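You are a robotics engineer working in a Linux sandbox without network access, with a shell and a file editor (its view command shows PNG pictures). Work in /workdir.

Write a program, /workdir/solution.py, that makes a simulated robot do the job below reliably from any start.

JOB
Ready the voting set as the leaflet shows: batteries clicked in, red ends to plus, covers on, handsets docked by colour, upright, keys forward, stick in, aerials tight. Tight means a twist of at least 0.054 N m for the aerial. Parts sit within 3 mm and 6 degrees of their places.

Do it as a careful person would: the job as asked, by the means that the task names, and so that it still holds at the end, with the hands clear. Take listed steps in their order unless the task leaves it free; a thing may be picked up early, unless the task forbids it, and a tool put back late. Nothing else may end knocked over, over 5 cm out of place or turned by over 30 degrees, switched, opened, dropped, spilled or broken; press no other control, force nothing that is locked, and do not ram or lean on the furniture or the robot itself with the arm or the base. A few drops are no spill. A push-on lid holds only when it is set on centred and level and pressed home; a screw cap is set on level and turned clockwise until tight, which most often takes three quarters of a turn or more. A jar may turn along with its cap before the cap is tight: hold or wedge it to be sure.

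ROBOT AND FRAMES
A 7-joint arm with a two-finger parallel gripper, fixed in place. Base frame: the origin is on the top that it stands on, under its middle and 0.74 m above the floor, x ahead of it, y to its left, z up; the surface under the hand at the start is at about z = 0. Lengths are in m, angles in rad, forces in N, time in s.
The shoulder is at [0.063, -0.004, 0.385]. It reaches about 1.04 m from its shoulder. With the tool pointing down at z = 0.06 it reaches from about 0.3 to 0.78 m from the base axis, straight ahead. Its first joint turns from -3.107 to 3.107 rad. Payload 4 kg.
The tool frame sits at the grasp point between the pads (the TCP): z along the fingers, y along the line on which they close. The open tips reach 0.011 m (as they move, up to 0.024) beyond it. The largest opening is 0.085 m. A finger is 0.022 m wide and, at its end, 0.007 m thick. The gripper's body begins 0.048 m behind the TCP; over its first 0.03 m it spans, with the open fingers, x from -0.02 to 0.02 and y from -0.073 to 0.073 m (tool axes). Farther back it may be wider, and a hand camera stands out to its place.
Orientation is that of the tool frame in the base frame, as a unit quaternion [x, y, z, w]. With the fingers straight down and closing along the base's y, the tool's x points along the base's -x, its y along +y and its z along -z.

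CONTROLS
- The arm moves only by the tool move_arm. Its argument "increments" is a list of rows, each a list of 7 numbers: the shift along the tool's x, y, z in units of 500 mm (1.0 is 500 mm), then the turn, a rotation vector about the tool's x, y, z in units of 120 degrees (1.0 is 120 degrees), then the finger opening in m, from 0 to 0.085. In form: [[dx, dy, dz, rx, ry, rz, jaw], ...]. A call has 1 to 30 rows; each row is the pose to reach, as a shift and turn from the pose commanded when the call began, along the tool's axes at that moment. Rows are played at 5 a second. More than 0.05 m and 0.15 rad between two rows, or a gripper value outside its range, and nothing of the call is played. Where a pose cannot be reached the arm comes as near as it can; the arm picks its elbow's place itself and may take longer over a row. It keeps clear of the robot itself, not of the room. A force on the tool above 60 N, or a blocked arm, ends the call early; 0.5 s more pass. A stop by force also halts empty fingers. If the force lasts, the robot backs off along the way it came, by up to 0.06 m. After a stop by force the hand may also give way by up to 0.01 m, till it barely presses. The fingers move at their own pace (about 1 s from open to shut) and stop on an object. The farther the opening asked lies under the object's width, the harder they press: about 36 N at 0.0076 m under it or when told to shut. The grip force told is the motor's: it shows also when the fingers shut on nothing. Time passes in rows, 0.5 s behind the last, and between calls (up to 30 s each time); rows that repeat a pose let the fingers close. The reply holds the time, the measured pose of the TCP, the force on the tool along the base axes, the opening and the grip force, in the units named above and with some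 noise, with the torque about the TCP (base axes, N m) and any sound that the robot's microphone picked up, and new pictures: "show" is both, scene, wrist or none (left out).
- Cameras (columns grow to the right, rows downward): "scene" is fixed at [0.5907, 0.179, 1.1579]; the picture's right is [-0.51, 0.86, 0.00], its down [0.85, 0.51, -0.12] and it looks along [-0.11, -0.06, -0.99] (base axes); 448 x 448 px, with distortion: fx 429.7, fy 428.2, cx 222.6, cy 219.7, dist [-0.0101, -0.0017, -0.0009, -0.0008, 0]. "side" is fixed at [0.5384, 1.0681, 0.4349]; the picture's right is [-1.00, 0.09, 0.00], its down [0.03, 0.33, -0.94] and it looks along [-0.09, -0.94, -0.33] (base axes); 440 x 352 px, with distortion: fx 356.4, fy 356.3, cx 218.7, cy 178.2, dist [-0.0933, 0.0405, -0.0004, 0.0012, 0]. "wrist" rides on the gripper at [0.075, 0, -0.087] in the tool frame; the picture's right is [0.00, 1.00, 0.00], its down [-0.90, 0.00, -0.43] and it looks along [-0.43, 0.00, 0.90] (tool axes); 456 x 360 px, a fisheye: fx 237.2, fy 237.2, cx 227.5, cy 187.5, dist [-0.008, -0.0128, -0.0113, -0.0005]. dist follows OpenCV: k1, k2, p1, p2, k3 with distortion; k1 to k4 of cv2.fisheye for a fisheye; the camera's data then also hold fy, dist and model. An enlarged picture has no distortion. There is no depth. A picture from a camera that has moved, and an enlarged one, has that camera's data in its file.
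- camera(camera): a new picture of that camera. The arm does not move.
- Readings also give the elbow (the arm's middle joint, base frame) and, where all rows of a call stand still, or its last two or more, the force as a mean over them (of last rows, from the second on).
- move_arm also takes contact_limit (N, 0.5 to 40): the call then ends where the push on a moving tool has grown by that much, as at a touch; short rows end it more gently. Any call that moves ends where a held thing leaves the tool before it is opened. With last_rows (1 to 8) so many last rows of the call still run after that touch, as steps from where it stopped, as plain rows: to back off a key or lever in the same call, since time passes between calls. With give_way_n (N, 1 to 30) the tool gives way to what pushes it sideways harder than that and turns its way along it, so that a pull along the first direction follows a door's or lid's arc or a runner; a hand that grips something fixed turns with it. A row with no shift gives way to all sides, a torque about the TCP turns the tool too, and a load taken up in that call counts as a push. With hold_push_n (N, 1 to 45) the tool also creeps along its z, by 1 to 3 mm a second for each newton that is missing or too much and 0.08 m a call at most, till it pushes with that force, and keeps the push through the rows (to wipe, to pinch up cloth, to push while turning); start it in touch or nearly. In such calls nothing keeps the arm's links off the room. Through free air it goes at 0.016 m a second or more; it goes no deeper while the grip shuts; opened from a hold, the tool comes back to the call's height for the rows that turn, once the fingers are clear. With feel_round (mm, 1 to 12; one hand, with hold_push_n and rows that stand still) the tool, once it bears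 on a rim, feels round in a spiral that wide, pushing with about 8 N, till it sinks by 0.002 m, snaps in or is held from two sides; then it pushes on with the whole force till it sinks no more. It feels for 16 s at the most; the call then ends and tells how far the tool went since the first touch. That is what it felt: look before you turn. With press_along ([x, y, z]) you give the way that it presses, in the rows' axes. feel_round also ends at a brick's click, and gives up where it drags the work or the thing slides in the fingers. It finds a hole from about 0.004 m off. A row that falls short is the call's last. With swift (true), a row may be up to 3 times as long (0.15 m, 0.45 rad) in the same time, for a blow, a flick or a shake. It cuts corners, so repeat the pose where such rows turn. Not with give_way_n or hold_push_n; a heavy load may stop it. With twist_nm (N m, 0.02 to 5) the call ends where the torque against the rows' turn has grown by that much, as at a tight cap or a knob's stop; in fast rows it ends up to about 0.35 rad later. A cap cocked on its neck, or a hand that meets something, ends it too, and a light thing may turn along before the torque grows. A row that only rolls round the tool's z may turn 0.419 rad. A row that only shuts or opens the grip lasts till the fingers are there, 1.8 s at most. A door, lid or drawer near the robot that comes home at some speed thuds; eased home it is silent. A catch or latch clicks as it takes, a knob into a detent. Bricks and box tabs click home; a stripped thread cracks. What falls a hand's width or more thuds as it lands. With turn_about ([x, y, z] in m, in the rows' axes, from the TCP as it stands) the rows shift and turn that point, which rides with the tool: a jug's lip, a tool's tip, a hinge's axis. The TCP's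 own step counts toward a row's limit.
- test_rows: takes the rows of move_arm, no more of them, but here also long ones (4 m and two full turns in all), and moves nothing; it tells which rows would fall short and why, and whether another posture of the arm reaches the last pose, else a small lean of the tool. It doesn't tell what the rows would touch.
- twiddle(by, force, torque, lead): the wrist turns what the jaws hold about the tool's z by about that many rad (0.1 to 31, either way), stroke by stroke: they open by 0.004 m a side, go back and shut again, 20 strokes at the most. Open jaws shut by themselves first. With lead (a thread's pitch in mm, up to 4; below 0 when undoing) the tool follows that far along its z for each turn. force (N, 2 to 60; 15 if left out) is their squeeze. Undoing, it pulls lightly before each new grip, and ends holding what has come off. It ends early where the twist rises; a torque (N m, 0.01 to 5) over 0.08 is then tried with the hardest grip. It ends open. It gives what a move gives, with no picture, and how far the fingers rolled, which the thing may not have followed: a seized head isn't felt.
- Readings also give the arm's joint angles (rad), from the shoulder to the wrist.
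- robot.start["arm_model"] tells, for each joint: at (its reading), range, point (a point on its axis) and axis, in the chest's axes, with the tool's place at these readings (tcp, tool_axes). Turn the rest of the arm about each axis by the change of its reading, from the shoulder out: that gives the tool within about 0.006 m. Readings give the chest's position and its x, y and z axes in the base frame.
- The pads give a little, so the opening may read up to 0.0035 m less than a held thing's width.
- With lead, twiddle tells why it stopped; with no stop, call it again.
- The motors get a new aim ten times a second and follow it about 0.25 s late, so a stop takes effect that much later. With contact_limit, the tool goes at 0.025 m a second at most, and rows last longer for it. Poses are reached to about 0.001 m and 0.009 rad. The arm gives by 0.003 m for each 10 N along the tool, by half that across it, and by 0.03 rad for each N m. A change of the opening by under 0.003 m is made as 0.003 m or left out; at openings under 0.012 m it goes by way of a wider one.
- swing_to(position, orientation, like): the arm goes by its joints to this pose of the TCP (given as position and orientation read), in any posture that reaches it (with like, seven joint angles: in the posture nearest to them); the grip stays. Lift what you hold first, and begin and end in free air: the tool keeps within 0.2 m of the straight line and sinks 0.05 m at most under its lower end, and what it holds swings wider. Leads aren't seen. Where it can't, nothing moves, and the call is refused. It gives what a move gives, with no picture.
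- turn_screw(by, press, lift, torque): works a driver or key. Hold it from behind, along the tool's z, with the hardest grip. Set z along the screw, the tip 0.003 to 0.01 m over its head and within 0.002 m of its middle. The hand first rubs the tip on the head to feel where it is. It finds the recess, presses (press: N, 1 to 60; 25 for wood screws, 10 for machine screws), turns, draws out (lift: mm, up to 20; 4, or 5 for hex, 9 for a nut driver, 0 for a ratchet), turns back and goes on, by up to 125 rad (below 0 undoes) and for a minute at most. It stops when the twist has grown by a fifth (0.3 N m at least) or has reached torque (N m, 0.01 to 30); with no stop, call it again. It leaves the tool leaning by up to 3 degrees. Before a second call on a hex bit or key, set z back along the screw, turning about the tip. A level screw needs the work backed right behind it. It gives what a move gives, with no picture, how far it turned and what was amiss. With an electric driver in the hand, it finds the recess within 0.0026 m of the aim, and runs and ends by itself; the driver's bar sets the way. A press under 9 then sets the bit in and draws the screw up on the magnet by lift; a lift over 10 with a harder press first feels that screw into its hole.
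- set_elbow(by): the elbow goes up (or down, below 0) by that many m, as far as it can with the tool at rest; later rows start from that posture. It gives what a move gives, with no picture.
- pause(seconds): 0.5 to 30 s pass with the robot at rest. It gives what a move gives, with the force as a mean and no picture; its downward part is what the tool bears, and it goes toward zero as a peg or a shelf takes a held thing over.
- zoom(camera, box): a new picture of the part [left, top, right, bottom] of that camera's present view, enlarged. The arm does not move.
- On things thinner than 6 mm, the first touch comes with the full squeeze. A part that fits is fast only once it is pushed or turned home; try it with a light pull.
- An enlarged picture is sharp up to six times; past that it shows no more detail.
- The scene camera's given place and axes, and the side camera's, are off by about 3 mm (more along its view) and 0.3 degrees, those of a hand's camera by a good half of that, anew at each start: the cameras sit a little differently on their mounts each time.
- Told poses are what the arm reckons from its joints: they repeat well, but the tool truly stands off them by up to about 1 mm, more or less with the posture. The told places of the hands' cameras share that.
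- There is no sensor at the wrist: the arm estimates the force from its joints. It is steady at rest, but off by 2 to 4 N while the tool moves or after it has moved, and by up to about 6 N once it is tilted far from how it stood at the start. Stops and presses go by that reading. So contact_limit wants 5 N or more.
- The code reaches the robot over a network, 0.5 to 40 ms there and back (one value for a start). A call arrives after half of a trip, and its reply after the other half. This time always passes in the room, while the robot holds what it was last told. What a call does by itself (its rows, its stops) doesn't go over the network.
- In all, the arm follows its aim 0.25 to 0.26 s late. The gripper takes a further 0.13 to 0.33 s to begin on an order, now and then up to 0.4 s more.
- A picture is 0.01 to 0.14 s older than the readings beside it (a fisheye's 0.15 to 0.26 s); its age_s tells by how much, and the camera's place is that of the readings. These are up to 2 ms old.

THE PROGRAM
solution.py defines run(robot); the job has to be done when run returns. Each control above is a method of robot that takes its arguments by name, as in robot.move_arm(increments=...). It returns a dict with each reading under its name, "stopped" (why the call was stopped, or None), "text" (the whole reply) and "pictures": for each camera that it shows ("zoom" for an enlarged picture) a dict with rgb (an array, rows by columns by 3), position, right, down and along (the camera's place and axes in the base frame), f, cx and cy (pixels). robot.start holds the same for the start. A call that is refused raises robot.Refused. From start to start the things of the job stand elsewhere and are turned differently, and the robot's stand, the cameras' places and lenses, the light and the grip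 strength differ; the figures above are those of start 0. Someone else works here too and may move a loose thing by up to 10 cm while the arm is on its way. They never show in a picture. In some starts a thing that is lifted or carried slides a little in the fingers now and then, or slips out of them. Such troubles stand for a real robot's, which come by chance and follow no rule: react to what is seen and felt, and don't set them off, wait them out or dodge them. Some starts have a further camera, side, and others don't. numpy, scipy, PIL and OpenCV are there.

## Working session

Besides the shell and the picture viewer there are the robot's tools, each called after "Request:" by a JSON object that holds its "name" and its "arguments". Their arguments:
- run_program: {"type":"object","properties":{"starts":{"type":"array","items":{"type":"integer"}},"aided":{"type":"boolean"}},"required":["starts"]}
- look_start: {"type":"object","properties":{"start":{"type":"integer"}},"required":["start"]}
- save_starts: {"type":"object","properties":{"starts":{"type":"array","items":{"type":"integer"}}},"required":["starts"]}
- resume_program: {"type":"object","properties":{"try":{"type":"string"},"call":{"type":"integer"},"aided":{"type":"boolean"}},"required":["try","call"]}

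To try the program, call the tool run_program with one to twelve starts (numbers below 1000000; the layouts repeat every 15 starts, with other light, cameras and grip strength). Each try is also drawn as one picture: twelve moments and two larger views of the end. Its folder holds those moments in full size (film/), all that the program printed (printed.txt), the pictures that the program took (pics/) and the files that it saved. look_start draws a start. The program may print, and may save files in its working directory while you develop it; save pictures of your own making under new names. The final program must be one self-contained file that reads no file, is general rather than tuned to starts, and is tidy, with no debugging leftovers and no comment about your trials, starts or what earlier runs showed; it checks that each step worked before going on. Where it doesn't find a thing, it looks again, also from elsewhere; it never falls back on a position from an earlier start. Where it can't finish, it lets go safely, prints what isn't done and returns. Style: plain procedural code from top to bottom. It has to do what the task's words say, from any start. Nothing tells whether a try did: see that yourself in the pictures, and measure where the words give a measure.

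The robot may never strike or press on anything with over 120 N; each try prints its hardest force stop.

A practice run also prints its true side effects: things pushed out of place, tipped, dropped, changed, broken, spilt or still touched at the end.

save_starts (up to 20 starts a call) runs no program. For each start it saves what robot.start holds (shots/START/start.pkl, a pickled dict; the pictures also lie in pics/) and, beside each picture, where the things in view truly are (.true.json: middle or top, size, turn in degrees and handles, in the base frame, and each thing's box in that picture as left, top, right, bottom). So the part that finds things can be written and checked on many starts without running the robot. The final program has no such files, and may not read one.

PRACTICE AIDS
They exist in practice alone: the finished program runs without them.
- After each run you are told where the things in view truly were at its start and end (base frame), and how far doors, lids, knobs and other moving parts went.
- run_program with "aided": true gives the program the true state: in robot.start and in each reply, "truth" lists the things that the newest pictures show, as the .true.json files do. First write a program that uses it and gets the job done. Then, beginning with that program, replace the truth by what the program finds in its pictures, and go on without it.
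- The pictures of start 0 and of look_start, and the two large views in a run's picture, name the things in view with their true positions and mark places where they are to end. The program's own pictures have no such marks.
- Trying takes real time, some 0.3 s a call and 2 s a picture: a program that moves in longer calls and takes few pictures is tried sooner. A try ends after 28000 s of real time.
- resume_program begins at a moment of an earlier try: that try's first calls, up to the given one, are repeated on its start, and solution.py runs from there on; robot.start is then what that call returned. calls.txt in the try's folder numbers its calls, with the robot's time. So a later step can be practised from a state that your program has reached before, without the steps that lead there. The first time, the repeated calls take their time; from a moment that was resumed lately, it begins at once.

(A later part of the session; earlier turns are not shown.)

```bash
cd /workdir/dev; cat p6_looking.py
```

```text
# ---------------------------------------------------------------- finding things

SURE = {"leaflet": 0.45, "dock": 0.7, "handset": 0.68, "cover": 0.72, "battery": 0.55, "rack": 0.45, "holder": 0.42,
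        "stick": 0.55, "aerial": 0.55}
WIDE_REACHES = (7, 4, 2.5, 2)
CLOSE_REACHES = (20, 12) + WIDE_REACHES


def layers_of(pic, name):
    layers = [(pic, shape_of(name), PAINT.get(world[name]["kind"], world[name]["colour"]))]
    return layers + [(pic, DOCK_MARKS, "bright"), (pic, DOCK_SLOTS, "dark")] if name == "dock" else layers


def robot_shape(q):
    """The outline of the arm in a posture, and of its stand."""
    (tool,), (points,), _ = forward(q[None])
    shape = [(points[[1, 3]], 0.06), (points[[3, 5]], 0.06), (np.array([points[5], apply(tool, -0.1 * Z)]), 0.052)]
    shape += placed(fingers(bot["width"]) + [box(30, 105, -50, 50, -185, -80), box(-70, -30, -20, 20, -130, -80)], tool)
    return shape + [(apply(T, grid((-1, 1), (-1, 1), (-1, 1)) * half), 0.0) for T, half in STAND[:3]]


def scene_picture(raw):
    pic = prepared(raw)
    pic["pose"] = moved(pic["pose"], bot["scene error"])
    hide(pic, robot_shape(bot["joints"]), 2)
    return pic


def hand_picture(raw):
    pic = prepared(raw, bot["gain"], bot["mount error"])
    if raw.get("model") == "fisheye":
        rows, columns = np.indices(pic["seen"].shape)
        pic["seen"] *= np.hypot(columns - pic["cx"], rows - pic["cy"]) < 0.97 * pic["f"]
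    hide(pic, placed(fingers(bot["width"]), bot["tool"]), 4)
    return pic


def wide_view():
    rest()
    return hand_picture(bot["robot"].camera(camera="wrist")["pictures"]["wrist"])


def close_up(points):
    """An enlarged picture of these points from the hand's camera."""
    rest()
    view = dict(bot["robot"].start["pictures"]["wrist"], pose=bot["tool"] @ CAMERA_MOUNT)
    uv = project(view, points)
    middle, half = (uv.min(0) + uv.max(0)) / 2, np.clip(np.ptp(uv, axis=0).max() / 2 + 14, 30, 150)
    size = np.array(view["rgb"].shape[1::-1])
    middle = np.clip(middle, half, size - half)
    frame = [int(v) for v in (*(middle - half), *(middle + half))]
    return hand_picture(bot["robot"].zoom(camera="wrist", box=frame)["pictures"]["zoom"])


def from_above(pics):
    """Joins pictures taken from one point into an evenly lit view of the table from straight above."""
    eye, pitch = pics[0]["pose"][:3, 3], 0.0015
    xs, ys = np.meshgrid(np.arange(-0.3, 1.1, pitch), np.arange(0.8, -0.8, -pitch))
    ground = np.dstack([xs, ys, np.zeros_like(xs)])
    total, cover, seen = 0, 0, 0
    for pic in pics:
        uv = project(pic, ground)
        total = total + sample(pic["rgb"].astype(np.float32), uv)
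        cover = cover + sample(np.ones_like(pic["seen"]), uv)
        seen = seen + sample(pic["seen"], uv)
    rgb = total / np.maximum(cover, 0.01)[..., None]
    view = dict(position=eye, right=X, down=-Y, along=-Z, f=eye[2] / pitch, rgb=rgb,
                cx=(eye[0] + 0.3) / pitch, cy=(0.8 - eye[1]) / pitch)
    gain = white_balance(rgb * (seen > 0.99)[..., None])
    wood = presence(prepared(view, gain), "table") * (seen > 0.99)
    light, weight = (cv2.GaussianBlur(cv2.resize(m, None, fx=0.1, fy=0.1, interpolation=cv2.INTER_AREA), (0, 0), 3)
                     for m in (rgb * np.float32(gain) * wood[..., None], wood))
    light = cv2.resize((light + 0.01 * WOOD) / (weight[..., None] + 0.01), rgb.shape[1::-1])
    pic = prepared(view, gain * WOOD / light)
    pic["seen"] = (seen > 0.99).astype(np.float32)
    pic["table"] = np.zeros_like(pic["seen"])
    wood = cv2.morphologyEx((wood > 0.5).astype(np.uint8), cv2.MORPH_OPEN, disc(4))
    count, labels, stats, _ = cv2.connectedComponentsWithStats(wood)
    if count > 1:
        large = 1 + np.flatnonzero(stats[1:, 4] > 0.1 * stats[1:, 4].max())
        cv2.fillConvexPoly(pic["table"], cv2.convexHull(cv2.findNonZero(np.isin(labels, large).astype(np.uint8))), 1)
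    return pic


def spots_on(pic, mask, step):
    """Points of the table's plane, a step apart, that a mask of the picture covers."""
    spots = grid(np.arange(-0.25, 1.05, step), np.arange(-0.75, 0.75, step), (0,))
    return spots[sample(mask, project(pic, spots)) > 0.5]


def spots_round(T, floor, radius, step):
    span = np.arange(-radius, radius + 1e-6, step)
    return grid(span + T[0, 3], span + T[1, 3], (floor,))


def shade(pic, name):
    """A copy of the picture without what stands in front of a thing or could be taken for it."""
    pic, thing = dict(pic), world[name]
    eye, spread = pic["pose"][:3, 3], np.linspace(-1, 1, 5)
    targets = apply(thing["pose"], grid(spread, spread, (-1, 1)) * HALF[thing["kind"]])
    rays = (eye + np.linspace(0.2, 0.96, 30)[:, None, None] * (targets - eye)).reshape(1, -1, 3)
    for other, near in world.items():
        if other in (name, thing["on"], "leaflet") or near["pose"] is None or near["on"] in names("handset"):
            continue
        if (other == bot["holds"] or near["on"] == name or near["colour"] == thing["colour"] and other != "dock"
                or distance(rays, 0.002, [(near["pose"], HALF[near["kind"]])])[0] < 0):
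            hide(pic, body_of(other), 3)
    return pic


def find_leaflet(pic, spots):
    """The leaflet's pose: roughly from its print, for several ranges of heading, then from the sheet's edges."""
    best, most = None, 1.1
    for heading in np.arange(-180, 180, 45) * DEG:
        rough, score = search(pic, "leaflet", "print", LEVEL, spots, (heading, heading + 45 * DEG))
        for x, y, yaw in grid(range(-4, 5, 2), (0, 1.5, 3), (-5, 0, 5)) if score > SURE["leaflet"] else ():
            start = rough @ flat(0.01 * x, 0.01 * y, 0, yaw * DEG)
            T, share = fit(layers_of(pic, "leaflet"), start, (0.02, 0.02, 0, 0, 0, 0.1), reaches=(16, 10, 6, 3))
            if share + score > most:
                best, most = T, share + score
    return best


def find(pic, name, spots, reaches=(4, 2.5, 2), leniency=1.0):
    """Where, among the spots, the picture shows a thing resting as it last did; None if nowhere."""
    thing = world[name]
    kind = thing["kind"]
    if kind == "leaflet":
        return find_leaflet(pic, spots)
    T, score = search(pic, kind, thing["colour"], attitude(thing["last"]), spots)
    if score < SURE[kind] * leniency:
        return None
    T = fit(layers_of(pic, name)[:1], T, (0.005, 0.005, 0, 0, 0, 0.1), reaches=reaches)[0]
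    twin = pose(turn(Z, np.pi)[:3, :3] @ T[:3, :3], T[:3, 3])
    if thing["last"] is None:
        return max(T, twin, key=lambda D: stripes(pic, D).max(1).sum()) if kind == "dock" else T
    return T if kind == "battery" else min(T, twin, key=lambda option: gap(option, thing["last"])[1])


def stripes(pic, dock):
    """How much of each colour (rows) shows on the stripe before each slot (columns)."""
    points = np.array([apply(dock, grid(np.arange(-18, 19, 6) + x, (-46, -42), (22,)) * MM) for x in SLOTS])
    return np.array([level_of(pic, presence(pic, colour), points)[0] for colour in COLOURS])


def first_sight(pic, name, T):
    """Notes what a thing that is seen for the first time tells: the colours of the slots, the holder's load."""
    world[name]["pose"] = T
    if name == "dock":
        levels = stripes(pic, T)
        order = max(itertools.permutations(range(3)), key=lambda order: levels[range(3), order].sum())
        bot["slots"] = {colour: SLOTS[k] * MM for colour, k in zip(COLOURS, order)}
    if name == "holder":
        for kind, seats in POCKETS.items():
            for load, seat in zip(names(kind), seats):
                put(load, T @ seat, "holder")


def spot(whole, wanted):
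    """Looks for the wanted things in a view from above, first where they were; returns those that it does not show."""
    pic, missing = dict(whole), list(wanted)

    def settle_on(name, T):
        put(name, T)
        missing.remove(name)
        for member in family(name):
            hide(pic, body_of(member))

    for name, thing in world.items():
        if thing["pose"] is not None and not any(name in family(other) for other in wanted):
            hide(pic, body_of(name))
    for name in wanted:
        thing, last, step = world[name], world[name]["last"], search_step(world[name]["kind"])
        if last is not None and not thing["unsure"] and not thing["odd"]:
            T = find(pic, name, spots_round(last, 0, step, step), leniency=0.6)
            if T is not None:
                settle_on(name, last if gap(T, last)[0] < 0.006 and gap(T, last)[1] < 0.15 else T)
    for name in missing:
        forget(name)
    for name in list(missing):
        thing = world[name]
        if thing["last"] is None or thing["kind"] not in RESTS:
            T = find(pic, name, spots_on(pic, pic["table"], search_step(thing["kind"])))
            if T is not None and thing["last"] is None:
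                first_sight(pic, name, T)
        else:
            T = find_fallen(whole, name)
        if T is not None:
            settle_on(name, T)
    return missing


def park(points):
    """Lifts the arm to where it hides the fewest of these points from the scene camera."""
    view = prepared(bot["robot"].start["pictures"]["scene"])
    uv = project(view, points)
    goals = [flat(0.06, 0, 0, a) @ hand_down((0.32, 0, 0.45), 0) for a in np.arange(-120, 61, 15) * DEG]
    q, cost = postures(goals)
    cost += [np.mean(sample(draw(view, robot_shape(posture)), uv)) * 100 for posture in q]
    k = np.argmin(cost + 1.5 * np.abs(q[:, 0] - bot["joints"][0]))
    travel(goals[k], q[k])
    rest()


def scene_view():
    rows, columns = bot["robot"].start["pictures"]["scene"]["rgb"].shape[:2]
    tiles = [[x, y, x + columns // 2 + 4, y + rows // 2 + 4] for x in (0, columns // 2 - 4) for y in (0, rows // 2 - 4)]
    replies = [bot["robot"].zoom(camera="scene", box=tile) for tile in tiles]
    return from_above([scene_picture(reply["pictures"]["zoom"]) for reply in replies])


def scan():
    """Looks for all that stands on its own: with the scene camera and the arm aside, then from the hand."""
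    wanted = [name for name, thing in world.items() if thing["on"] is None and name != bot["holds"]
              and (thing["last"] is not None or thing["kind"] not in ("stick", "aerial"))
              and (name != "leaflet" or thing["pose"] is None)]
    unseen = bot["table"]
    for _ in range(2):
        park(unseen)
        pic = scene_view()
        inner = spots_on(pic, cv2.erode(pic["table"], disc(50)), 0.02)
        bot["table"] = np.unique(np.vstack([bot["table"], inner]), axis=0)
        unseen = np.vstack([bot["table"][:1], spots_on(pic, pic["table"] * (1 - pic["seen"]), 0.02)])
        wanted = spot(pic, wanted)
        if not wanted:
            break
    last = next((world[name]["last"] for name in wanted if world[name]["last"] is not None), bot["tool"])
    views = [flat(0.06, 0, 0, a) @ hand_down((r, 0, 0.26), 0, pitch)
             for a in np.arange(-100, 101, 40) * DEG for r, pitch in ((0.34, 0), (0.66, 25 * DEG))]
    views = [hand_down((*last[:2, 3], 0.24), a * 120 * DEG) for a in range(3)] + views
    for view in sorted(views, key=lambda T: gap(T, last)[0]) if wanted else ():
        (q,), (cost,) = passable([[view, view]], hand_balls(0.085) + [0, 0, 0, 0.03], obstacles())
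        if wanted and cost < np.inf and np.linalg.norm(bot["table"][:, :2] - view[:2, 3], axis=1).min() < 0.1:
            travel(view, q)
            wanted = spot(from_above([wide_view()]), wanted)


def survey():
    """Finds the things and examines those that have fallen; looks again for any that is not where it seemed."""
    for _ in range(3):
        scan()
        doubtful = [name for name, thing in world.items() if thing["unsure"] and thing["pose"] is not None]
        for name in doubtful:
            examine(name)
        if all(world[name]["pose"] is not None for name in doubtful):
            return


def look_around():
    """Checks that the things near the hand are where they were, and follows any that has been moved."""
    wide = wide_view()
    for name, thing in world.items():
        if thing["pose"] is None or thing["on"] or thing["odd"] or name in (bot["holds"], "leaflet"):
            continue
        T, kind = thing["pose"], thing["kind"]
        if distance(bot["tool"][None, None, :3, 3], 0, [(T, HALF[kind])])[0] > 0.2:
            continue
        pic, floor, how, step = shade(wide, name), extent(name)[0], attitude(T), search_step(kind)
        top = grid(np.linspace(-0.8, 0.8, 5), (-0.6, 0, 0.6), (0.5,)) * (np.abs(how[:3, :3]) @ HALF[kind])
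        bare, seen = level_of(pic, presence(pic, "table"), apply(T @ inverse(how), top))
        if seen < 0.25:
            continue
        near, share = fit(layers_of(pic, name)[:1], T, (0.003, 0.003, 0, 0, 0, 0.03), reaches=WIDE_REACHES)
        if share > 0.65 and bare < 0.5 or kind in ("rack", "holder"):
            if share > 0.65 and seen > 0.95:
                put(name, near)
            continue
        found = find(pic, name, spots_round(T, floor, 3 * step, step), WIDE_REACHES)
        if found is None and bare > 0.5:
            found = find(pic, name, spots_round(T, 0, 0.12, step), WIDE_REACHES)
            if found is None:
                lost(name, "is no longer where it was")
        if found is not None and (bare > 0.5 or fit(layers_of(pic, name)[:1], found, [0] * 6, reaches=(2,))[1] > share):
            put(name, found)


def top_mark(pic, name, T):
    """How clearly a handset in this pose shows the marks of its top: keys, cover seams, red ends or plus signs."""
    def levels(colour, xs, ys, z):
        points = np.array([apply(T, grid((x,), ys, (z,)) * MM) for x in xs])
        found, seen = level_of(pic, likeness(pic, colour), points)
        return found if seen.min() > 0.3 else found * np.nan

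    filled = [world[other]["seat"][1, 3] / MM for other in family(name) if world[other]["kind"] == "battery"]
    eye = unit(apply(inverse(T), pic["pose"][:3, 3]))
    if -0.5 < eye[2] < 0.7:
        return np.nan
    if eye[2] < 0:
        return sum(levels("dark", xs, (-19, 19), -11.5).max() for xs in ((-30, -29), (54, 55)))
    if model_of(name) == "handset":
        return sum(levels("dark", x + np.arange(-1, 1.1, 0.2), range(-20, 21, 2), 11.5).max() for x in (-30.2, 36.2))
    if filled:
        return levels("red", (21, 23), [y + side for y in filled for side in (-2, 0, 2)], 6.5).max()
    if eye[2] < 0.83:
        return np.nan
    xs = np.arange(11.3, 17.4, 0.4)
    arms = [(0, (-11.4, -6.4, 6.4, 11.4)), (-2.6, (-8.9, 8.9)), (2.6, (-8.9, 8.9))]
    return np.min([levels("pale", xs + x, ys, -6.5) for x, ys in arms], 0).max()


def close_reaches(pic, T):
    return np.geomspace(np.clip(0.003 * pic["f"] / gap(pic["pose"], T)[0], 12, 35), 2, 7)


def on_bay(pic, name, T):
    """A handset's pose refined on the dark floor and the print of its empty cells, where they show."""
    eye, pic = apply(inverse(T), pic["pose"][:3, 3]) / MM, dict(pic)
    batteries = [other for other in family(name) if world[other]["kind"] == "battery"]
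    if model_of(name) != "open handset" or len(batteries) == 2 or eye[2] < 0.6 * np.linalg.norm(eye):
        return T
    for other in batteries:
        hide(pic, placed(SHAPES["battery"], T @ world[other]["seat"]), 6)
    rim = eye[:2] + (np.array([(-23, -17), (29, 17)]) - eye[:2]) * (eye[2] + 6.5) / (eye[2] - 4)
    (x0, y0), (x1, y1) = np.clip(rim, (-22, -16), (28, 16))
    layers = [(pic, [box(x0, x1, y0, y1, -6.5, -6.5)], "dark"), (pic, CELL_PRINT, "bright")]
    fitted, share = fit(layers, T, (0.002, 0.0005, 0, 0, 0, 0.005), T, close_reaches(pic, T))
    return fitted if share > 0.5 else T


def on_stud(pic, T, near):
    """The dock's pose T, or its last one, shifted onto the stud near a point; T itself if no stud shows there."""
    dock = world["dock"]["pose"] if T is None else T
    for stud, pin in zip(STUDS, STUD_PINS):
        if np.linalg.norm((apply(dock, stud) - near)[:2]) < 0.02:
            slack = (0.003, 0.003, 0, 0, 0, 0)
            fitted, share = fit([(pic, [pin], "brass")], dock, slack, reaches=close_reaches(pic, dock))
            return fitted if share > 0.4 else T
    return T


def right_way_round(pic, name, T):
    """A handset's pose, turned end for end if its marks say so."""
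    thing, twin = world[name], T @ turn(Z, np.pi)
    lead = top_mark(pic, name, T) - top_mark(pic, name, twin)
    needed = 0.3 if thing["top known"] else 0.15 if model_of(name) == "open handset" else 0.05
    thing["top known"] |= abs(lead) > needed
    return fit(layers_of(pic, name), twin, (0.002, 0.002, 0.0003, 0, 0, 0.02))[0] if lead < -needed else T


def best_fit(pic, name, slack, steps=(0, -4, 4)):
    """The best of the fits to a picture, begun so many mm beside a thing's pose; None if none is good."""
    best, needed = None, 0.35
    for v in sorted(grid(steps, steps, (0,)) * MM, key=np.linalg.norm):
        start = moved(world[name]["pose"], v)
        T, share = fit(layers_of(pic, name), start, slack, reaches=close_reaches(pic, start))
        if share > needed:
            best, needed = T, share + 0.06
        needed = max(needed, 0.55)
        if needed > 0.9:
            break
    return best


def locate(name, near=None):
    """Measures a resting thing, or the part of it near a point, in an enlarged picture."""
    thing = world[name]
    if thing["pose"] is None:
        trouble(f"the {name} has not been found")
    T, half = thing["pose"], HALF[thing["kind"]]
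    points = apply(T, grid((-1, 1), (-1, 1), (-1, 1)) * (half + 0.003))
    if near is not None:
        points = apply(T, np.clip(apply(inverse(T), near) + grid((-0.07, 0.07), (-0.07, 0.07), (0,)), -half, half))
    pic = shade(close_up(points), name)
    lean = 0.02 * (thing["kind"] == "aerial" and stands(name))
    T = best_fit(pic, name, (0.004, 0.004, 0.0006, lean, lean, 0.05))
    if name == "dock":
        T = on_stud(pic, T, near)
    if T is None:
        lost(name, "does not show clearly")
    if thing["kind"] == "handset":
        T = on_bay(pic, name, right_way_round(pic, name, T))
    put(name, T, thing["on"])


def regard():
    """Measures how the held thing sits between the pads, in which it can slide and pivot; tells whether it shows.

    The stick is too small to tell its distance by, so it is taken to have slid down rather than sideways.
    """
    name, tool = bot["holds"], bot["tool"]
    pic = shade(close_up(np.vstack([part for part, _ in body_of(name)])), name)
    layers, reaches = layers_of(pic, name), close_reaches(pic, world[name]["pose"])
    T, best = fit(layers, world[name]["pose"], (0.001, 0.0003, 0.002, 0.004, 0.02, 0.004), tool, reaches)
    for x, z, pitch in sorted(grid((0, -4, 4, -9, 9), (0, 5), (0, -12, 12)), key=np.linalg.norm):
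        if best < (0.5 if pitch else 0.85):
            start = tool @ shift(x * MM, 0, z * MM + 0.015) @ turn(Y, pitch * DEG) @ shift(z=-0.015) @ bot["held"]
            other, share = fit(layers, start, (0.004, 0.0003, 0.002, 0.004, 0.12, 0.004), tool, reaches)
            if share > max(0.7, best + 0.12):
                T, best = other, share
    if name == "stick":
        sight, sideways = world[name]["pose"][:3, 3] - pic["pose"][:3, 3], np.array([1, 1, 0.06])
        T = moved(T, -sight * ((T - world[name]["pose"])[:3, 3] * sideways @ sight) / (sight * sideways @ sight))
    if best > 0.3:
        bot["held"] = inverse(tool) @ T
        put(name, T)
    return best > 0.3


def calibrate():
    """Over bare table, takes the hand camera's colour cast and, from the finger pads, its true seat."""
    spots = free_spots("stick")
    if not spots:
        trouble("there is no free place on the table")
    travel(hand_down(spots[0] + 0.15 * Z, np.arctan2(spots[0][1], spots[0][0] - 0.06)))
    set_jaw(0.085)
    bot["gain"] = white_balance(wide_view()["rgb"])
    pads, eye = [pad(bot["width"], 1), pad(bot["width"], -1)], CAMERA_MOUNT[:3, 3]
    pic = close_up(apply(bot["tool"], np.vstack([points for points, _ in pads])))
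    pic.update(pose=CAMERA_MOUNT, seen=np.ones_like(pic["seen"]))
    hide(pic, finger_backs(bot["width"]), 4)
    T, share = fit([(pic, placed(pads, shift(*-eye)), "dark")], shift(*eye), [0.003] * 3 + [0.005] * 3,
                   reaches=CLOSE_REACHES)
    if share > 0.4:
        bot["mount error"] = inverse(CAMERA_MOUNT) @ inverse(T @ shift(*-eye)) @ CAMERA_MOUNT


def align_scene():
    """Takes the scene camera's error from where the hand's camera finds the dock."""
    before = world["dock"]["pose"]
    views = [before @ hand_down((0, 0, 0.25), a * 90 * DEG, 15 * DEG) for a in range(4)]
    q, cost = passable([[view, view] for view in views], hand_balls(0.085) + [0, 0, 0, 0.01], obstacles())
    for k in np.argsort(cost)[:np.sum(cost < np.inf)]:
        travel(views[k], q[k])
        T = best_fit(wide_view(), "dock", (0.01, 0.01, 0, 0, 0, 0.03), (0, -8, 8))
        if T is not None and gap(T, before)[0] < 0.025:
            bot["scene error"] = T[:3, 3] - before[:3, 3]
            for name, thing in world.items():
                if thing["on"] is None and thing["pose"] is not None:
                    put(name, moved(thing["pose"], bot["scene error"]))
            return
```

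```bash
cd /workdir/dev; cat p5_plans.py; cat ld.py mm.py t_fall.py lg.sh rd.sh
```

```text
# ---------------------------------------------------------------- keeping track

def add(name, kind, colour=None):
    """Enters a thing. It is "home" once fitted, "unsure" till it is looked for, "odd" if not flat on the table."""
    world[name] = {"kind": kind, "colour": colour, "pose": None, "last": None, "on": None, "home": False,
                   "unsure": False, "odd": False, "top known": False, "balked": 0, "blanks": [], "drawn from": []}


def put(name, T, on=None):
    """Records where a thing is and what carries it; what it carries itself goes along."""
    world[name].update(pose=T, last=T, on=on, seat=inverse(world[on]["pose"]) @ T if on else None)
    if not world[name]["unsure"]:
        world[name]["trusted"] = T
    for other, thing in world.items():
        if thing["on"] == name:
            put(other, T @ thing["seat"], name)


def forget(name):
    for member in family(name):
        world[member]["pose"] = None


def family(name):
    return [name] + [member for other in world if name and world[other]["on"] == name for member in family(other)]


def names(kind):
    return [name for name, thing in world.items() if thing["kind"] == kind]


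def model_of(name):
    thing = world[name]
    is_open = thing["kind"] == "handset" and not world[f"{thing['colour']} cover"]["home"]
    return "open handset" if is_open else thing["kind"]


def shape_of(name):
    return SHAPES[model_of(name)]


def body_of(name):
    return placed(shape_of(name), world[name]["pose"])


def extent(name):
    """The heights of a thing's lowest and highest point."""
    T = world[name]["pose"]
    half = np.abs(T[2, :3]) @ HALF[world[name]["kind"]]
    return T[2, 3] - half, T[2, 3] + half


def stands(name):
    return abs(world[name]["pose"][2, np.argmax(HALF[world[name]["kind"]])]) > 0.9


# ---------------------------------------------------------------- choosing grasps and places

RISE = 0.06
GRIP_DEPTHS = {"handset": (0.025, 0.014), "cover": (0.02,), "stick": (0.022, 0.015), "aerial": (0.028,),
               "battery": (0.02,)}


def grasps(name):
    """Ways to take a thing as it rests, the plainest first: the tool's pose, the thing's pose in it, the width."""
    T, kind = levelled(world[name]["pose"]), world[name]["kind"]
    tilt = world[name]["pose"] @ inverse(T)
    half, up = HALF[kind], np.argmax(np.abs(T[2, :3]))
    bottom, top = T[2, 3] - half[up], T[2, 3] + half[up]
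    sides = [(np.arctan2(T[1, k], T[0, k]), 2 * half[k], half[3 - up - k]) for k in range(3) if k != up]
    if kind == "aerial" and stands(name):
        sides = [(sides[0][0] + a * DEG, 0.014, 0) for a in range(0, 180, 15)]
    found = []
    for (across, width, length), side in itertools.product(sides, (90 * DEG, -90 * DEG)):
        if width > 0.07:
            continue
        spare = length - 0.016
        offsets = (0, spare, -spare) if spare > 0.005 else (0,)
        if model_of(name) == "open handset" and up == 1:
            offsets = offsets[1:]
        pitches = np.array((0, 15, -15, 30, -30, 45, -45, 57, -57)) * DEG
        for offset, pitch, depth in itertools.product(offsets, pitches, GRIP_DEPTHS[kind]):
            anchor = apply(flat(*T[:2, 3], top - depth + 0.008, across + side), (offset, 0, 0))
            gripped = 0.011 if kind == "aerial" and apply(inverse(T), anchor)[2] > 0.015 else width
            tool = hand_down(anchor, across + side, pitch) @ shift(z=0.008 - tip_reach(gripped))
            pads = np.vstack([pad(gripped + spread, k)[0] for spread in (0, 0.016) for k in (1, -1)])
            tool[2, 3] += max(0, bottom + (0.0043 if top - bottom > 0.012 else 0.003)
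                              - apply(tool, pad(gripped, 1)[0])[:, 2].min())
            tool = tilt @ tool
            tool[2, 3] += max(0, 0.002 - apply(tool, pads)[:, 2].min())
            cost = np.arccos(min(1, -tool[2, 2])) + 0.3 * bool(offset) + 0.6 * (depth < GRIP_DEPTHS[kind][0])
            cost += 0.6 * (kind == "battery" and width > 0.02) + 0.2 * (width > 0.06)
            cost += 1.5 * (kind == "stick") * np.arccos(np.clip(-tool[:3, 2] @ T[:3, 2], 0, 1))
            if tool[2, 2] < -0.45:
                found.append(dict(tool=tool, held=inverse(tool) @ world[name]["pose"], width=gripped, pitch=pitch,
                                  offset=offset, cost=cost))
    return sorted(found, key=lambda grasp: grasp["cost"])


def passable(paths, balls, boxes):
    """For rows of tool poses to be passed in a straight line: the posture at the first, and a cost."""
    paths = np.array(paths)
    steps = np.concatenate([paths[:, :-1] * (1 - t) + paths[:, 1:] * t for t in np.linspace(0, 1, 4)], 1)
    free = room(steps, balls, boxes).reshape(len(paths), -1).min(1)
    large = balls[balls[:, 3] > 0.01]
    free = np.minimum(free, height(steps, large).reshape(len(paths), -1).min(1) - 0.003)
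    first, cost = np.zeros((len(paths), 7)), np.where(free > 0.0015, 100 * np.maximum(0.008 - free, 0), np.inf)
    i = np.flatnonzero(cost < np.inf)
    if len(i):
        first[i], effort = postures(paths[i, 0])
        q = first[i]
        for k in range(paths.shape[1]):
            q, reached = solve(paths[i, k], q)
            effort = np.where(reached & (arm_room(q, boxes) > 0.005), np.maximum(effort, strain(q)), np.inf)
        cost[i] += effort
    return first, cost


def way_out(name, grasp, boxes):
    """Shifts that lift a gripped thing clear: straight up, or first out from under the robot's stand."""
    back = -unit(grasp["tool"][:3, 2] * [1, 1, 0]) * (grasp["pitch"] != 0)
    hand, load = hand_balls(grasp["width"]), thing_balls(world[name]["kind"], grasp["held"])
    around = STAND if world[name]["odd"] else obstacles(family(name) + [world[name]["on"]])
    for way in [[0.06 * Z]] + [[z * Z, z * Z + 0.06 * back, 0.06 * Z + 0.08 * back] for z in (0.03, 0.012)]:
        stops = [moved(grasp["tool"], v) for v in way]
        tools = [between(a, b, t) for a, b in zip([grasp["tool"]] + stops, stops) for t in (0.34, 0.67, 1)]
        if room(tools, hand, boxes).min() > 0.001 and room(tools[1:], load, around).min() > 0.002:
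            if solve(stops[-1:], grasp["q"][None])[1][0]:
                return way
    return None


def open_grasps(name, options, boxes):
    """Those of the grasps that the arm can get to and lift the thing from, the easiest first."""
    thing, found = world[name], []
    core = [(thing["pose"], HALF[thing["kind"]] - 0.004)]
    if thing["odd"]:
        boxes = [(moved(T, -0.003 * Z), half) for T, half in boxes]
    for width in {option["width"] for option in options}:
        batch = [option for option in options if option["width"] == width]
        paths = [[option["tool"] @ shift(z=-0.055), option["tool"]] for option in batch]
        openings = (width + 0.016, width + 0.008)
        firsts, costs = zip(*[passable(paths, hand_balls(opening), boxes + core) for opening in openings])
        costs = np.array(costs) + [[0], [0.4]]
        for i, (option, k) in enumerate(zip(batch, costs.argmin(0))):
            if costs[k, i] < np.inf:
                cost = option["cost"] + costs[k, i] + 0.1 * np.abs(firsts[k][i] - bot["joints"]).max()
                cost += sum(np.all(np.less(gap(option["tool"], miss), (0.008, 0.2))) for miss in bot["misses"])
                found.append(dict(option, opening=openings[k], hover=paths[i][0], q=firsts[k][i], cost=cost))
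    found = [dict(grasp, way=way_out(name, grasp, boxes)) for grasp in sorted(found, key=lambda g: g["cost"])[:40]]
    return [grasp for grasp in found if grasp["way"]]


def best_pair(options, goals, boxes):
    """The cheapest of the grasps together with one of the goals (pose, cost) that it can bring the thing to."""
    best = None
    for width in {option["width"] for option in options}:
        pairs = [(option, goal, extra) for option in options if option["width"] == width for goal, extra in goals]
        tools = [goal @ inverse(option["held"]) for option, goal, _ in pairs]
        pairs = [(*pair, tool) for pair, tool in zip(pairs, tools) if tool[2, 2] < -0.45]
        if not pairs:
            continue
        paths = [[moved(tool, RISE * Z), tool] for *_, tool in pairs]
        first, cost = passable(paths, hand_balls(width + 0.008), boxes)
        for (option, goal, extra, tool), q, c in zip(pairs, first, cost):
            c += option["cost"] + extra + 0.08 * np.abs(q - option["q"]).max()
            if c < (best["total"] if best else np.inf):
                best = dict(option, goal=goal, goal_q=q, total=c)
    return best


def free_spots(name):
    """Places on the table with room round them for a thing, the handiest first."""
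    radius = HALF[world[name]["kind"]].max()
    spots = bot["table"]
    reach = np.linalg.norm(spots[:, :2] - bot["points"][1, :2], axis=1)
    spots, reach = spots[(reach > 0.32) & (reach < 0.66)], reach[(reach > 0.32) & (reach < 0.66)]
    free = distance(spots[:, None] + np.outer((0.005, 0.07), Z), radius, obstacles(family(name)) + bot["bumps"])
    loose = [thing["pose"][:3, 3] for other, thing in world.items() if other == name
             or thing["kind"] in RESTS and thing["pose"] is not None and thing["on"] is None]
    cost = 40 * np.maximum(0.06 - free, 0) + 8 * np.maximum(np.abs(reach - 0.48) - 0.08, 0)
    cost += 6 * np.maximum(0.08 - inland(spots), 0) + np.linalg.norm(spots - world[name]["pose"][:3, 3], axis=1)
    cost += 2 * np.linalg.norm(spots[:, None] - loose, axis=2).mean(1)
    chosen = []
    for place in spots[np.argsort(cost)[:200]][free[np.argsort(cost)[:200]] > 0.015]:
        if all(np.linalg.norm(place - other) > 0.06 for other in chosen):
            chosen.append(place)
    return chosen[:8]


def can_rest(kind, held, rests):
    """Whether a thing held like this can be set down in one of these attitudes, with the hand above the table."""
    tools = np.array([resting(kind, how, 0, 0, 0, 0) @ inverse(held) for how in rests])
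    balls = hand_balls(0.04)
    return np.any((tools[:, 2, 2] < -0.45) & (height(tools, balls[balls[:, 3] > 0.01]) > 0.0045))


def plan_aside(name, options, rests, next_grip=None):
    """A grasp and a free place at which to set the thing down in one of the given attitudes, handy for a next grip."""
    kind, boxes = world[name]["kind"], obstacles(family(name))
    for place in free_spots(name) if options else ():
        goals = [resting(kind, how, *place, yaw * DEG) for how in rests for yaw in range(0, 360, 30)]
        costs = np.zeros(len(goals))
        if next_grip is not None:
            paths = [[goal @ inverse(next_grip) @ shift(z=z) for z in (-0.055, 0)] for goal in goals]
            costs = 2 * passable(paths, hand_balls(0.066), boxes)[1]
        plan = best_pair(options[:10], list(zip(goals, costs)), boxes)
        if plan:
            return plan
    return None


def drag_cost(name, v):
    """How little a thing would gain from being drawn by v: in ease of gripping, or in nearness to a free place."""
    thing = world[name]
    end, axis = thing["pose"][:3, 3] + v, thing["pose"][:3, np.argmax(HALF[thing["kind"]])]
    grips = sorted(grasps(name), key=lambda grasp: abs(grasp["pitch"]) + grasp["cost"])[:12]
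    paths = [[moved(grasp["tool"], v) @ shift(z=z) for z in (-0.055, 0)] for grasp in grips]
    gripping = passable(paths, hand_balls(grips[0]["width"] + 0.024), obstacles(family(name)))[1].min()
    cost = min(gripping + 12 * np.linalg.norm(v), 5)
    cost += 10 * min((np.linalg.norm(end - place) for place in free_spots(name)), default=0)
    cost += 2 * sum(np.linalg.norm(end - place) < 0.03 for place in thing["drawn from"])
    return cost + 30 * abs(np.cross(v, axis)[2]) * (thing["kind"] in ("battery", "aerial"))


def plan_drag(name, boxes):
    """A way to draw a thing along with closed fingers: the tool's poses, the first posture and the shift."""
    T, kind = world[name]["pose"], world[name]["kind"]
    axis = T[:3, np.argmax(HALF[kind])]
    ways = np.array([length * turn(Z, np.arctan2(axis[1], axis[0]) + a * DEG)[:3, 0]
                     for a in range(0, 360, 30) for length in (0.025, 0.05, 0.09)])
    stops = [[moved(T, v * k) for k in (0, 0.25, 0.5, 0.75, 1)] for v in ways]
    free = room(stops, thing_balls(kind), obstacles(family(name))).reshape(len(ways), -1)
    ways = ways[(free.min(1) > min(free[0, 0], 0.002) - 0.003) & (inland(T[:3, 3] + ways) > -0.03)]
    dice = np.random.default_rng(0)
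    leans = dice.normal(0, (np.pi, 0.4, 0.2), (800, 3))
    points = T[:3, 3] + np.outer(dice.uniform(-0.5, 0.5, 800), axis * HALF[kind].max()) + dice.normal(0, 0.003, (800, 3))
    tools = np.array([hand_down((*point[:2], extent(name)[1]), *lean) @ shift(z=-tip_reach(0))
                      for point, lean in zip(points, leans)])
    effort = passable([[tool @ shift(z=-RISE), moved(tool, 0.004 * Z)] for tool in tools], hand_balls(0), boxes)[1]
    extra = 2 * np.linalg.norm(leans[:, 1:], axis=1) + 60 * np.linalg.norm(points - T[:3, 3], axis=1)
    chosen = np.argsort(effort + extra)[:min(80, np.sum(effort < np.inf))]
    for v in sorted(ways, key=lambda v: drag_cost(name, v)) if len(chosen) else ():
        paths = [[tool @ shift(z=-RISE), moved(tool, 0.004 * Z), moved(tool, v), moved(tool, v) @ shift(z=-RISE)]
                 for tool in tools[chosen]]
        q, cost = passable(paths, hand_balls(0), boxes)
        k = np.argmin(cost + extra[chosen])
        if cost[k] < np.inf:
            return paths[k], q[k], v
    return None


def attitude(T):
    """How a thing in this pose rests, apart from its place and heading."""
    if T is None:
        return LEVEL
    k = np.argmax(np.abs(T[2, :3]))
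    up, ahead = np.eye(3)[k] * np.sign(T[2, k]), np.eye(3)[(k + 1) % 3]
    return pose(np.array([ahead, np.cross(up, ahead), up]))
import pickle, sys, numpy as np
sys.path.insert(0, '/workdir/dev')
import final as F
def load(run, call):
    import glob; f = open(glob.glob(f'/workdir/runs/{run}*')[0] + '/states.pkl', 'rb'); best = None
    while True:
        try:
            s = pickle.load(f); c = pickle.load(f)
        except Exception: break
        if c > call: break
        best = s, c
    (b, w), c = best
    F.bot.clear(); F.bot.update(b); F.world.clear(); F.world.update(w)
    return c
def show(T):
    return "None" if T is None else "[" + " ".join(f"{v:.1f}" for v in np.r_[T[:3, 3] * 1000, F.rotvec(T) / F.DEG]) + "]"
import glob, cv2, os
def fits(run):
    f = open(glob.glob(f'/workdir/runs/{run}*')[0] + '/fits.pkl', 'rb'); out = []
    while True:
        try: out.append(pickle.load(f))
        except Exception: return out
def repic(rec, width=None):
    raw, name, T, gain, tool = rec
    pic = F.prepared(raw, gain); pic['pose'] = raw['pose']
    if width is None: pic['seen'] = raw['seen']
    else: F.hide(pic, F.placed(F.fingers(width), tool), 4)
    return pic
def overlay(pic, layers, T, gamma=1):
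    im = np.clip(255 * (pic["image"] / 255) ** gamma * (0.6 + 0.4 * pic["seen"][..., None]), 0, 255).astype(np.uint8)
    for shape, _ in layers:
        s, n, b = F.outline(pic, shape, T)
        for u in F.project(pic, F.apply(T, s)) + n * b[:, None] if len(s) else ():
            cv2.circle(im, tuple(int(v) for v in np.round(np.clip(u, -999, 999) * 8)), 5, (255, 0, 255), -1, cv2.LINE_AA, 3)
    return im
from mont import mont
def view(ims, cols=3, size=420, labels=None):
    if os.path.exists('a.png'): os.remove('a.png')
    mont(ims, 'a.png', cols, size, labels)

def falls(run):
    f = open(glob.glob(f'/workdir/runs/{run}*')[0] + '/falls.pkl', 'rb')
    while True:
        try: pics, name, spots, state, truth = pickle.load(f)
        except Exception: return
        for pic in pics:
            pic['image'] = pic['image'].astype(np.float32); pic['seen'] = pic['seen'].astype(np.float32)
            pic['hsv'] = cv2.cvtColor(pic['image'] + 3, cv2.COLOR_RGB2HSV); pic['maps'] = {}
        b, w = pickle.loads(state)
        F.bot.clear(); F.bot.update(b); F.world.clear(); F.world.update(w)
        yield pics, name, spots.astype(float), truth
def err(name, T, truth):
    if T is None: return 'None'
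    k = F.world[name]['kind']
    dy = (F.yaw_of(T) / F.DEG - truth['yaw'] + 90) % 180 - 90
    tilt = np.arccos(np.clip(T[2, 2], -1, 1)) / F.DEG if k != 'battery' else np.arcsin(abs(T[2, 0])) / F.DEG
    return '(%5.1f %5.1f %5.1f y%4.0f t%4.0f)' % (*(T[:3, 3] - truth['centre']) * 1000, dy, tilt)
def rawpic(run, name):
    import json
    d = glob.glob(f'/workdir/runs/{run}*')[0] + '/pics/' + name
    raw = json.load(open(d + '.json')); raw['rgb'] = cv2.imread(d + '.png')[..., ::-1].copy()
    return {k: np.array(v) if isinstance(v, list) else v for k, v in raw.items()}
import sys, cv2, os, glob, numpy as np
items = [a.split(':') for a in sys.argv[1:]]
items = [(r, i) for r, ids in items for i in ids.split(',')]
ims = [cv2.imread(glob.glob(f'/workdir/runs/{r}*')[0] + f'/f{int(i):03d}.jpg') for r, i in items]
n=len(ims); cols = 1 if n==1 else 2 if n<=4 else 3 if n<=9 else 4
size = {1:900,2:560,3:420,4:330}[cols]
rows=(n+cols-1)//cols
out=np.zeros((rows*size,cols*size,3),np.uint8)
for k,(im,(r,i)) in enumerate(zip(ims,items)):
    s=size/max(im.shape[:2]); im=cv2.resize(im,None,fx=s,fy=s,interpolation=cv2.INTER_AREA if s<1 else cv2.INTER_CUBIC)[:size,:size]
    cv2.putText(im,r[-7:]+':'+str(i),(4,18),0,0.6,(0,255,255),2)
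    out[k//cols*size:k//cols*size+im.shape[0],k%cols*size:k%cols*size+im.shape[1]]=im
if os.path.exists('a.png'): os.remove('a.png')
cv2.imwrite('a.png',out)
from ld import *
import time
kinds = sys.argv[1].split(',')
for run in sys.argv[2:]:
    seen = set()
    for pics, name, spots, truth in falls(run):
        if not any(k in name for k in kinds): continue
        key = (name, len(pics), str(truth and truth['centre']))
        if key in seen: continue
        seen.add(key)
        t0 = time.time()
        T = F.fallen_pose(pics, name, spots)
        s = ''
        if T is not None and len(pics) > 1:
            T2 = F.unrolled(F.world[name]['kind'], F.sharpened(pics, name, T)); s = err(name, T2, truth) + ' zaxis %s' % np.round(T2[:3, 2], 2)
        print(run[-10:], name, len(pics), truth and (truth['centre'], truth['yaw'], truth['tilt']), err(name, T, truth), s, '%.1fs' % (time.time() - t0))
#!/bin/bash
# lg.sh RUN [from_call [to_call]] : compact log
d=$(ls -d /workdir/runs/$1*|head -1)
awk -v a=${2:-0} -v b=${3:-99999} '{c=substr($2,2)+0} ($2 !~ /^c/) || (c>=a && c<=b)' $d/log.txt | sed -e 's/-0\.0\b/0/g' -e 's/ 0\.0\b/ 0/g' -e 's/; the commanded pose.*measured o//' -e 's/^ *//' | cut -c1-${W:-150}
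#!/bin/bash
# rd.sh RUN from to : readings
d=$(ls -d /workdir/runs/$1*|head -1)
awk -v a=$2 -v b=$3 '{c=substr($2,2)+0} (c>=a && c<=b)' $d/all.txt | cut -d"${D:-q}" -f1
```

```bash
cd /workdir/dev; ./lg.sh 044_start57 1000 1300 | cut -c1-200 | grep -v "^.*move_arm" | head -90
```

```text
1212.5 c1000   -> {pitch=-0.524 offset=0.000 width=0.019 opening=0.035 cost=2.111 total=2.165}
1212.5 c1000  line_up fn dock
1212.5 c1000   low way len 0.25 top 0.176 0.3s q [-0.46, 0.9, -0.18, 1.54, -0.11, 1.19, -0.43]
1214.8 c1001   followed miss 0.0007 q [-0.73, 0.79, -0.16, 1.67, -0.07, 1.18, -0.31]
1214.8 c1001   TEST drop stick [364.9 -156.8 150.1 0.4 0.1 -143.9]
1217.6 c1003   trouble the stick slipped out of the fingers
1219.2 c1004  survey
1222.8 c1010   fallen f080 stick [364.3 -154.2 23.1 3.4 0.2 34.6] yaw 35 tilt 3 truth ([0.365, -0.156, 0.023], -147.0, 1) 0.9s
1222.8 c1010   overview f081
1222.8 c1010   examine stick
1244.5 c1019    fallen f082 stick [364.7 -155.8 23.1 1.1 0.9 31.4] yaw 31 tilt 1 truth ([0.365, -0.156, 0.023], -147.0, 1) 1.2s
1244.5 c1019  take stick fn
1244.5 c1019  move_aside stick list
1244.5 c1019   take stick fn
1251.2 c1024    locate f083 stick d [0.5 0.4 -0.3 0 0 0.7] share 0.56 at [364.7 -155.6 22.7 0 0 32.8]
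1260.5 c1031    -> {pitch=0.000 offset=0.000 width=0.009 opening=0.026 cost=0.005 total=0.038}
1260.5 c1031   set_down [330.0 -330.0 23.0 0 0 0]
1260.5 c1031    line_up fn
1260.5 c1031     low way len 0.18 top 0.108 0.3s q [-0.88, 0.73, 0.01, 1.93, 0, 0.47, -2.26]
1262.1 c1032     followed miss 0.0010 q [-0.62, 0.68, 0.03, 2.1, -0.03, 0.36, -2.14]
1262.1 c1032     TEST drop stick [361.4 -226.1 82.3 0 0.2 18.8]
1265.0 c1034     trouble the stick slipped out of the fingers
1266.5 c1035  survey
1274.5 c1041   fallen f084 stick [373.4 -188.3 23.2 21.3 -15.8 78.5] yaw 79 tilt 24 truth ([0.375, -0.208, 0.01], -80.0, 90) 0.8s
1274.5 c1041   overview f085
1274.5 c1041   examine stick
1288.3 c1048    fallen f086 stick [374.2 -208.4 9.5 -64.5 -73.3 -70.7] yaw -170 tilt 89 truth ([0.375, -0.208, 0.01], -80.0, 90) 1.3s
1288.3 c1048  take stick fn
1288.3 c1048  move_aside stick list
1288.3 c1048   take stick fn
1301.6 c1056    locate f087 stick d [0.1 0.1 0 0.6 0 0] share 0.52 at [373.5 -197.9 9.6 71.9 -67.6 71.9]
1311.7 c1064    -> {pitch=-0.524 offset=0.007 width=0.009 opening=0.026 cost=2.659 total=3.072}
1311.7 c1064   set_down [330.0 -330.0 23.0 0 0 -120.0]
1311.7 c1064    line_up fn
1311.7 c1064     low way len 0.19 top 0.169 0.4s q [-1.59, 1.36, -0.48, 1.19, -0.23, 1.44, 2.45]
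1323.6 c1069     followed miss 0.0009 q [-1.39, 1.3, -0.05, 1.2, -0.59, 1.55, 2.7]
1324.7 c1071     regard f088 stick d [-4.3 -0.3 4.3 0.3 22.2 -0.1] share 0.53 at [331.4 -326.2 87.0 23.2 13.3 -118.4]
1324.7 c1072     -> [330.0 -330.0 23.0 0 0 -120.0]
1332.3 c1078    press 0.0231 3
1343.1 c1093     -> 0.0272
1343.1 c1093    let_go
1344.2 c1094     -> stick
1345.8 c1095    trouble the stick did not come to rest as planned
1345.8 c1095  survey
1356.0 c1102   fallen f089 stick [330.3 -322.2 23.1 -1.3 3.1 -121.0] yaw -121 tilt 3 truth ([0.331, -0.331, 0.023], -121.0, 179) 0.9s
1356.0 c1102   overview f090
1356.0 c1102   examine stick
1372.9 c1109    fallen f091 stick [330.7 -330.6 23.7 10.1 9.6 -114.1] yaw -115 tilt 12 truth ([0.331, -0.331, 0.023], -121.0, 179) 1.4s
1372.9 c1109  take stick fn
1381.8 c1114   locate f092 stick d [0.9 0.2 0 0 0 -1.1] share 0.44 at [333.6 -333.4 23.0 0 0 -120.9]
1392.9 c1123   -> {pitch=0.000 offset=0.000 width=0.019 opening=0.035 cost=0.005 total=0.083}
1392.9 c1123  line_up fn dock
1392.9 c1123   low way len 0.32 top 0.149 0.3s q [-0.17, 0.6, 0, 2.03, 0, 0.51, -0.63]
1397.7 c1125   followed miss 0.0007 q [-0.04, 0.6, 0.17, 2.04, -0.2, 0.52, -0.43]
1398.7 c1127   regard f093 stick d [0.0 -3.5 -9.0 6.1 0 0] share 0.75 at [441.1 -59.5 114.0 3.3 -7.2 -135.0]
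1398.7 c1129   locate f094 dock d [1.3 -0.4 -0.1 0 0 0] share 0.87 at [442.9 -6.1 22.0 0 0 -135.4]
1398.7 c1129   -> [442.5 -62.7 63.5 0 0 -135.4]
1405.0 c1135  locate f095 dock d [0.2 -0.9 -0.2 0 0 0.1] share 1.00 at [442.1 -5.6 21.8 0 0 -135.3]
1405.0 c1135  feel_in [441.8 -62.2 63.3 0 0 -135.3] 0.0035 3 11
1410.8 c1141   press 0.0901 11
1416.6 c1149    -> 0.0932
1433.3 c1150   press 0.0901 9
1436.9 c1155    -> 0.0922
1438.0 c1156   -> False
1438.0 c1156  line_up fn dock
1438.0 c1156   low way len 0.03 top 0.150 0.2s q [-0.25, 0.63, -0.06, 1.95, -0.04, 0.65, -0.56]
1439.2 c1157   followed miss 0.0006 q [-0.13, 0.63, 0.12, 1.95, -0.19, 0.66, -0.41]
1440.2 c1159   regard f096 stick d [0.0 2.1 0.5 2.3 0 0] share 0.76 at [443.7 -63.1 123.8 1.3 -2.6 -135.3]
1440.2 c1161   locate f097 dock d [-0.1 0.6 -0.1 0 0 -0.1] share 0.99 at [442.6 -6.0 21.8 0 0 -135.4]
1440.2 c1161   -> [442.2 -62.5 63.3 0 0 -135.4]
1446.3 c1167  locate f098 dock d [0.3 -0.3 -0.1 0 0 0.2] share 0.99 at [442.2 -6.0 21.7 0 0 -135.2]
1446.3 c1167  feel_in [442.0 -62.5 63.2 0 0 -135.2] 0.0035 4.5000 11
1451.0 c1172   press 0.0915 11
1458.2 c1182    -> 0.0921
1458.2 c1182   -> True
1458.2 c1182  press 0.0841 20 0.0020
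1462.5 c1188   -> 0.0920
1462.5 c1188  let_go 0.0050
1464.0 c1189   -> stick
1464.0 c1189  press_home [0.442, -0.0625, 0.0857] 0.0050
1470.7 c1196   press 0.1006 47 0.0030
1475.8 c1203    !! stopped in row 1: the force on the tool passed its limit at 66 N (the readings are from after the stop); the c [] z 115.0 F [1.9, -
1476.7 c1204    -> 0.1150
1477.5 c1205  trouble the stick did not click in
1477.5 c1205  survey
1481.8 c1211   fallen f099 stick [440.0 -65.4 63.9 -2.1 -46.3 -127.7] yaw -138 tilt 37 truth ([0.439, -0.059, 0.068], -135.0, 180) 0.7s
1481.8 c1211   overview f100
1481.8 c1211   examine stick
1502.3 c1220    fallen f101 stick [439.2 -59.4 66.8 2.0 -2.1 -145.8] yaw -146 tilt 2 truth ([0.439, -0.059, 0.068], -135.0, 180) 1.2s
1502.3 c1220  move_aside stick
```

```bash
cd /workdir/dev; python3 mm.py 044_start57:83,86,87,88,91,92,93,96,101
```

```text
(no output)
```

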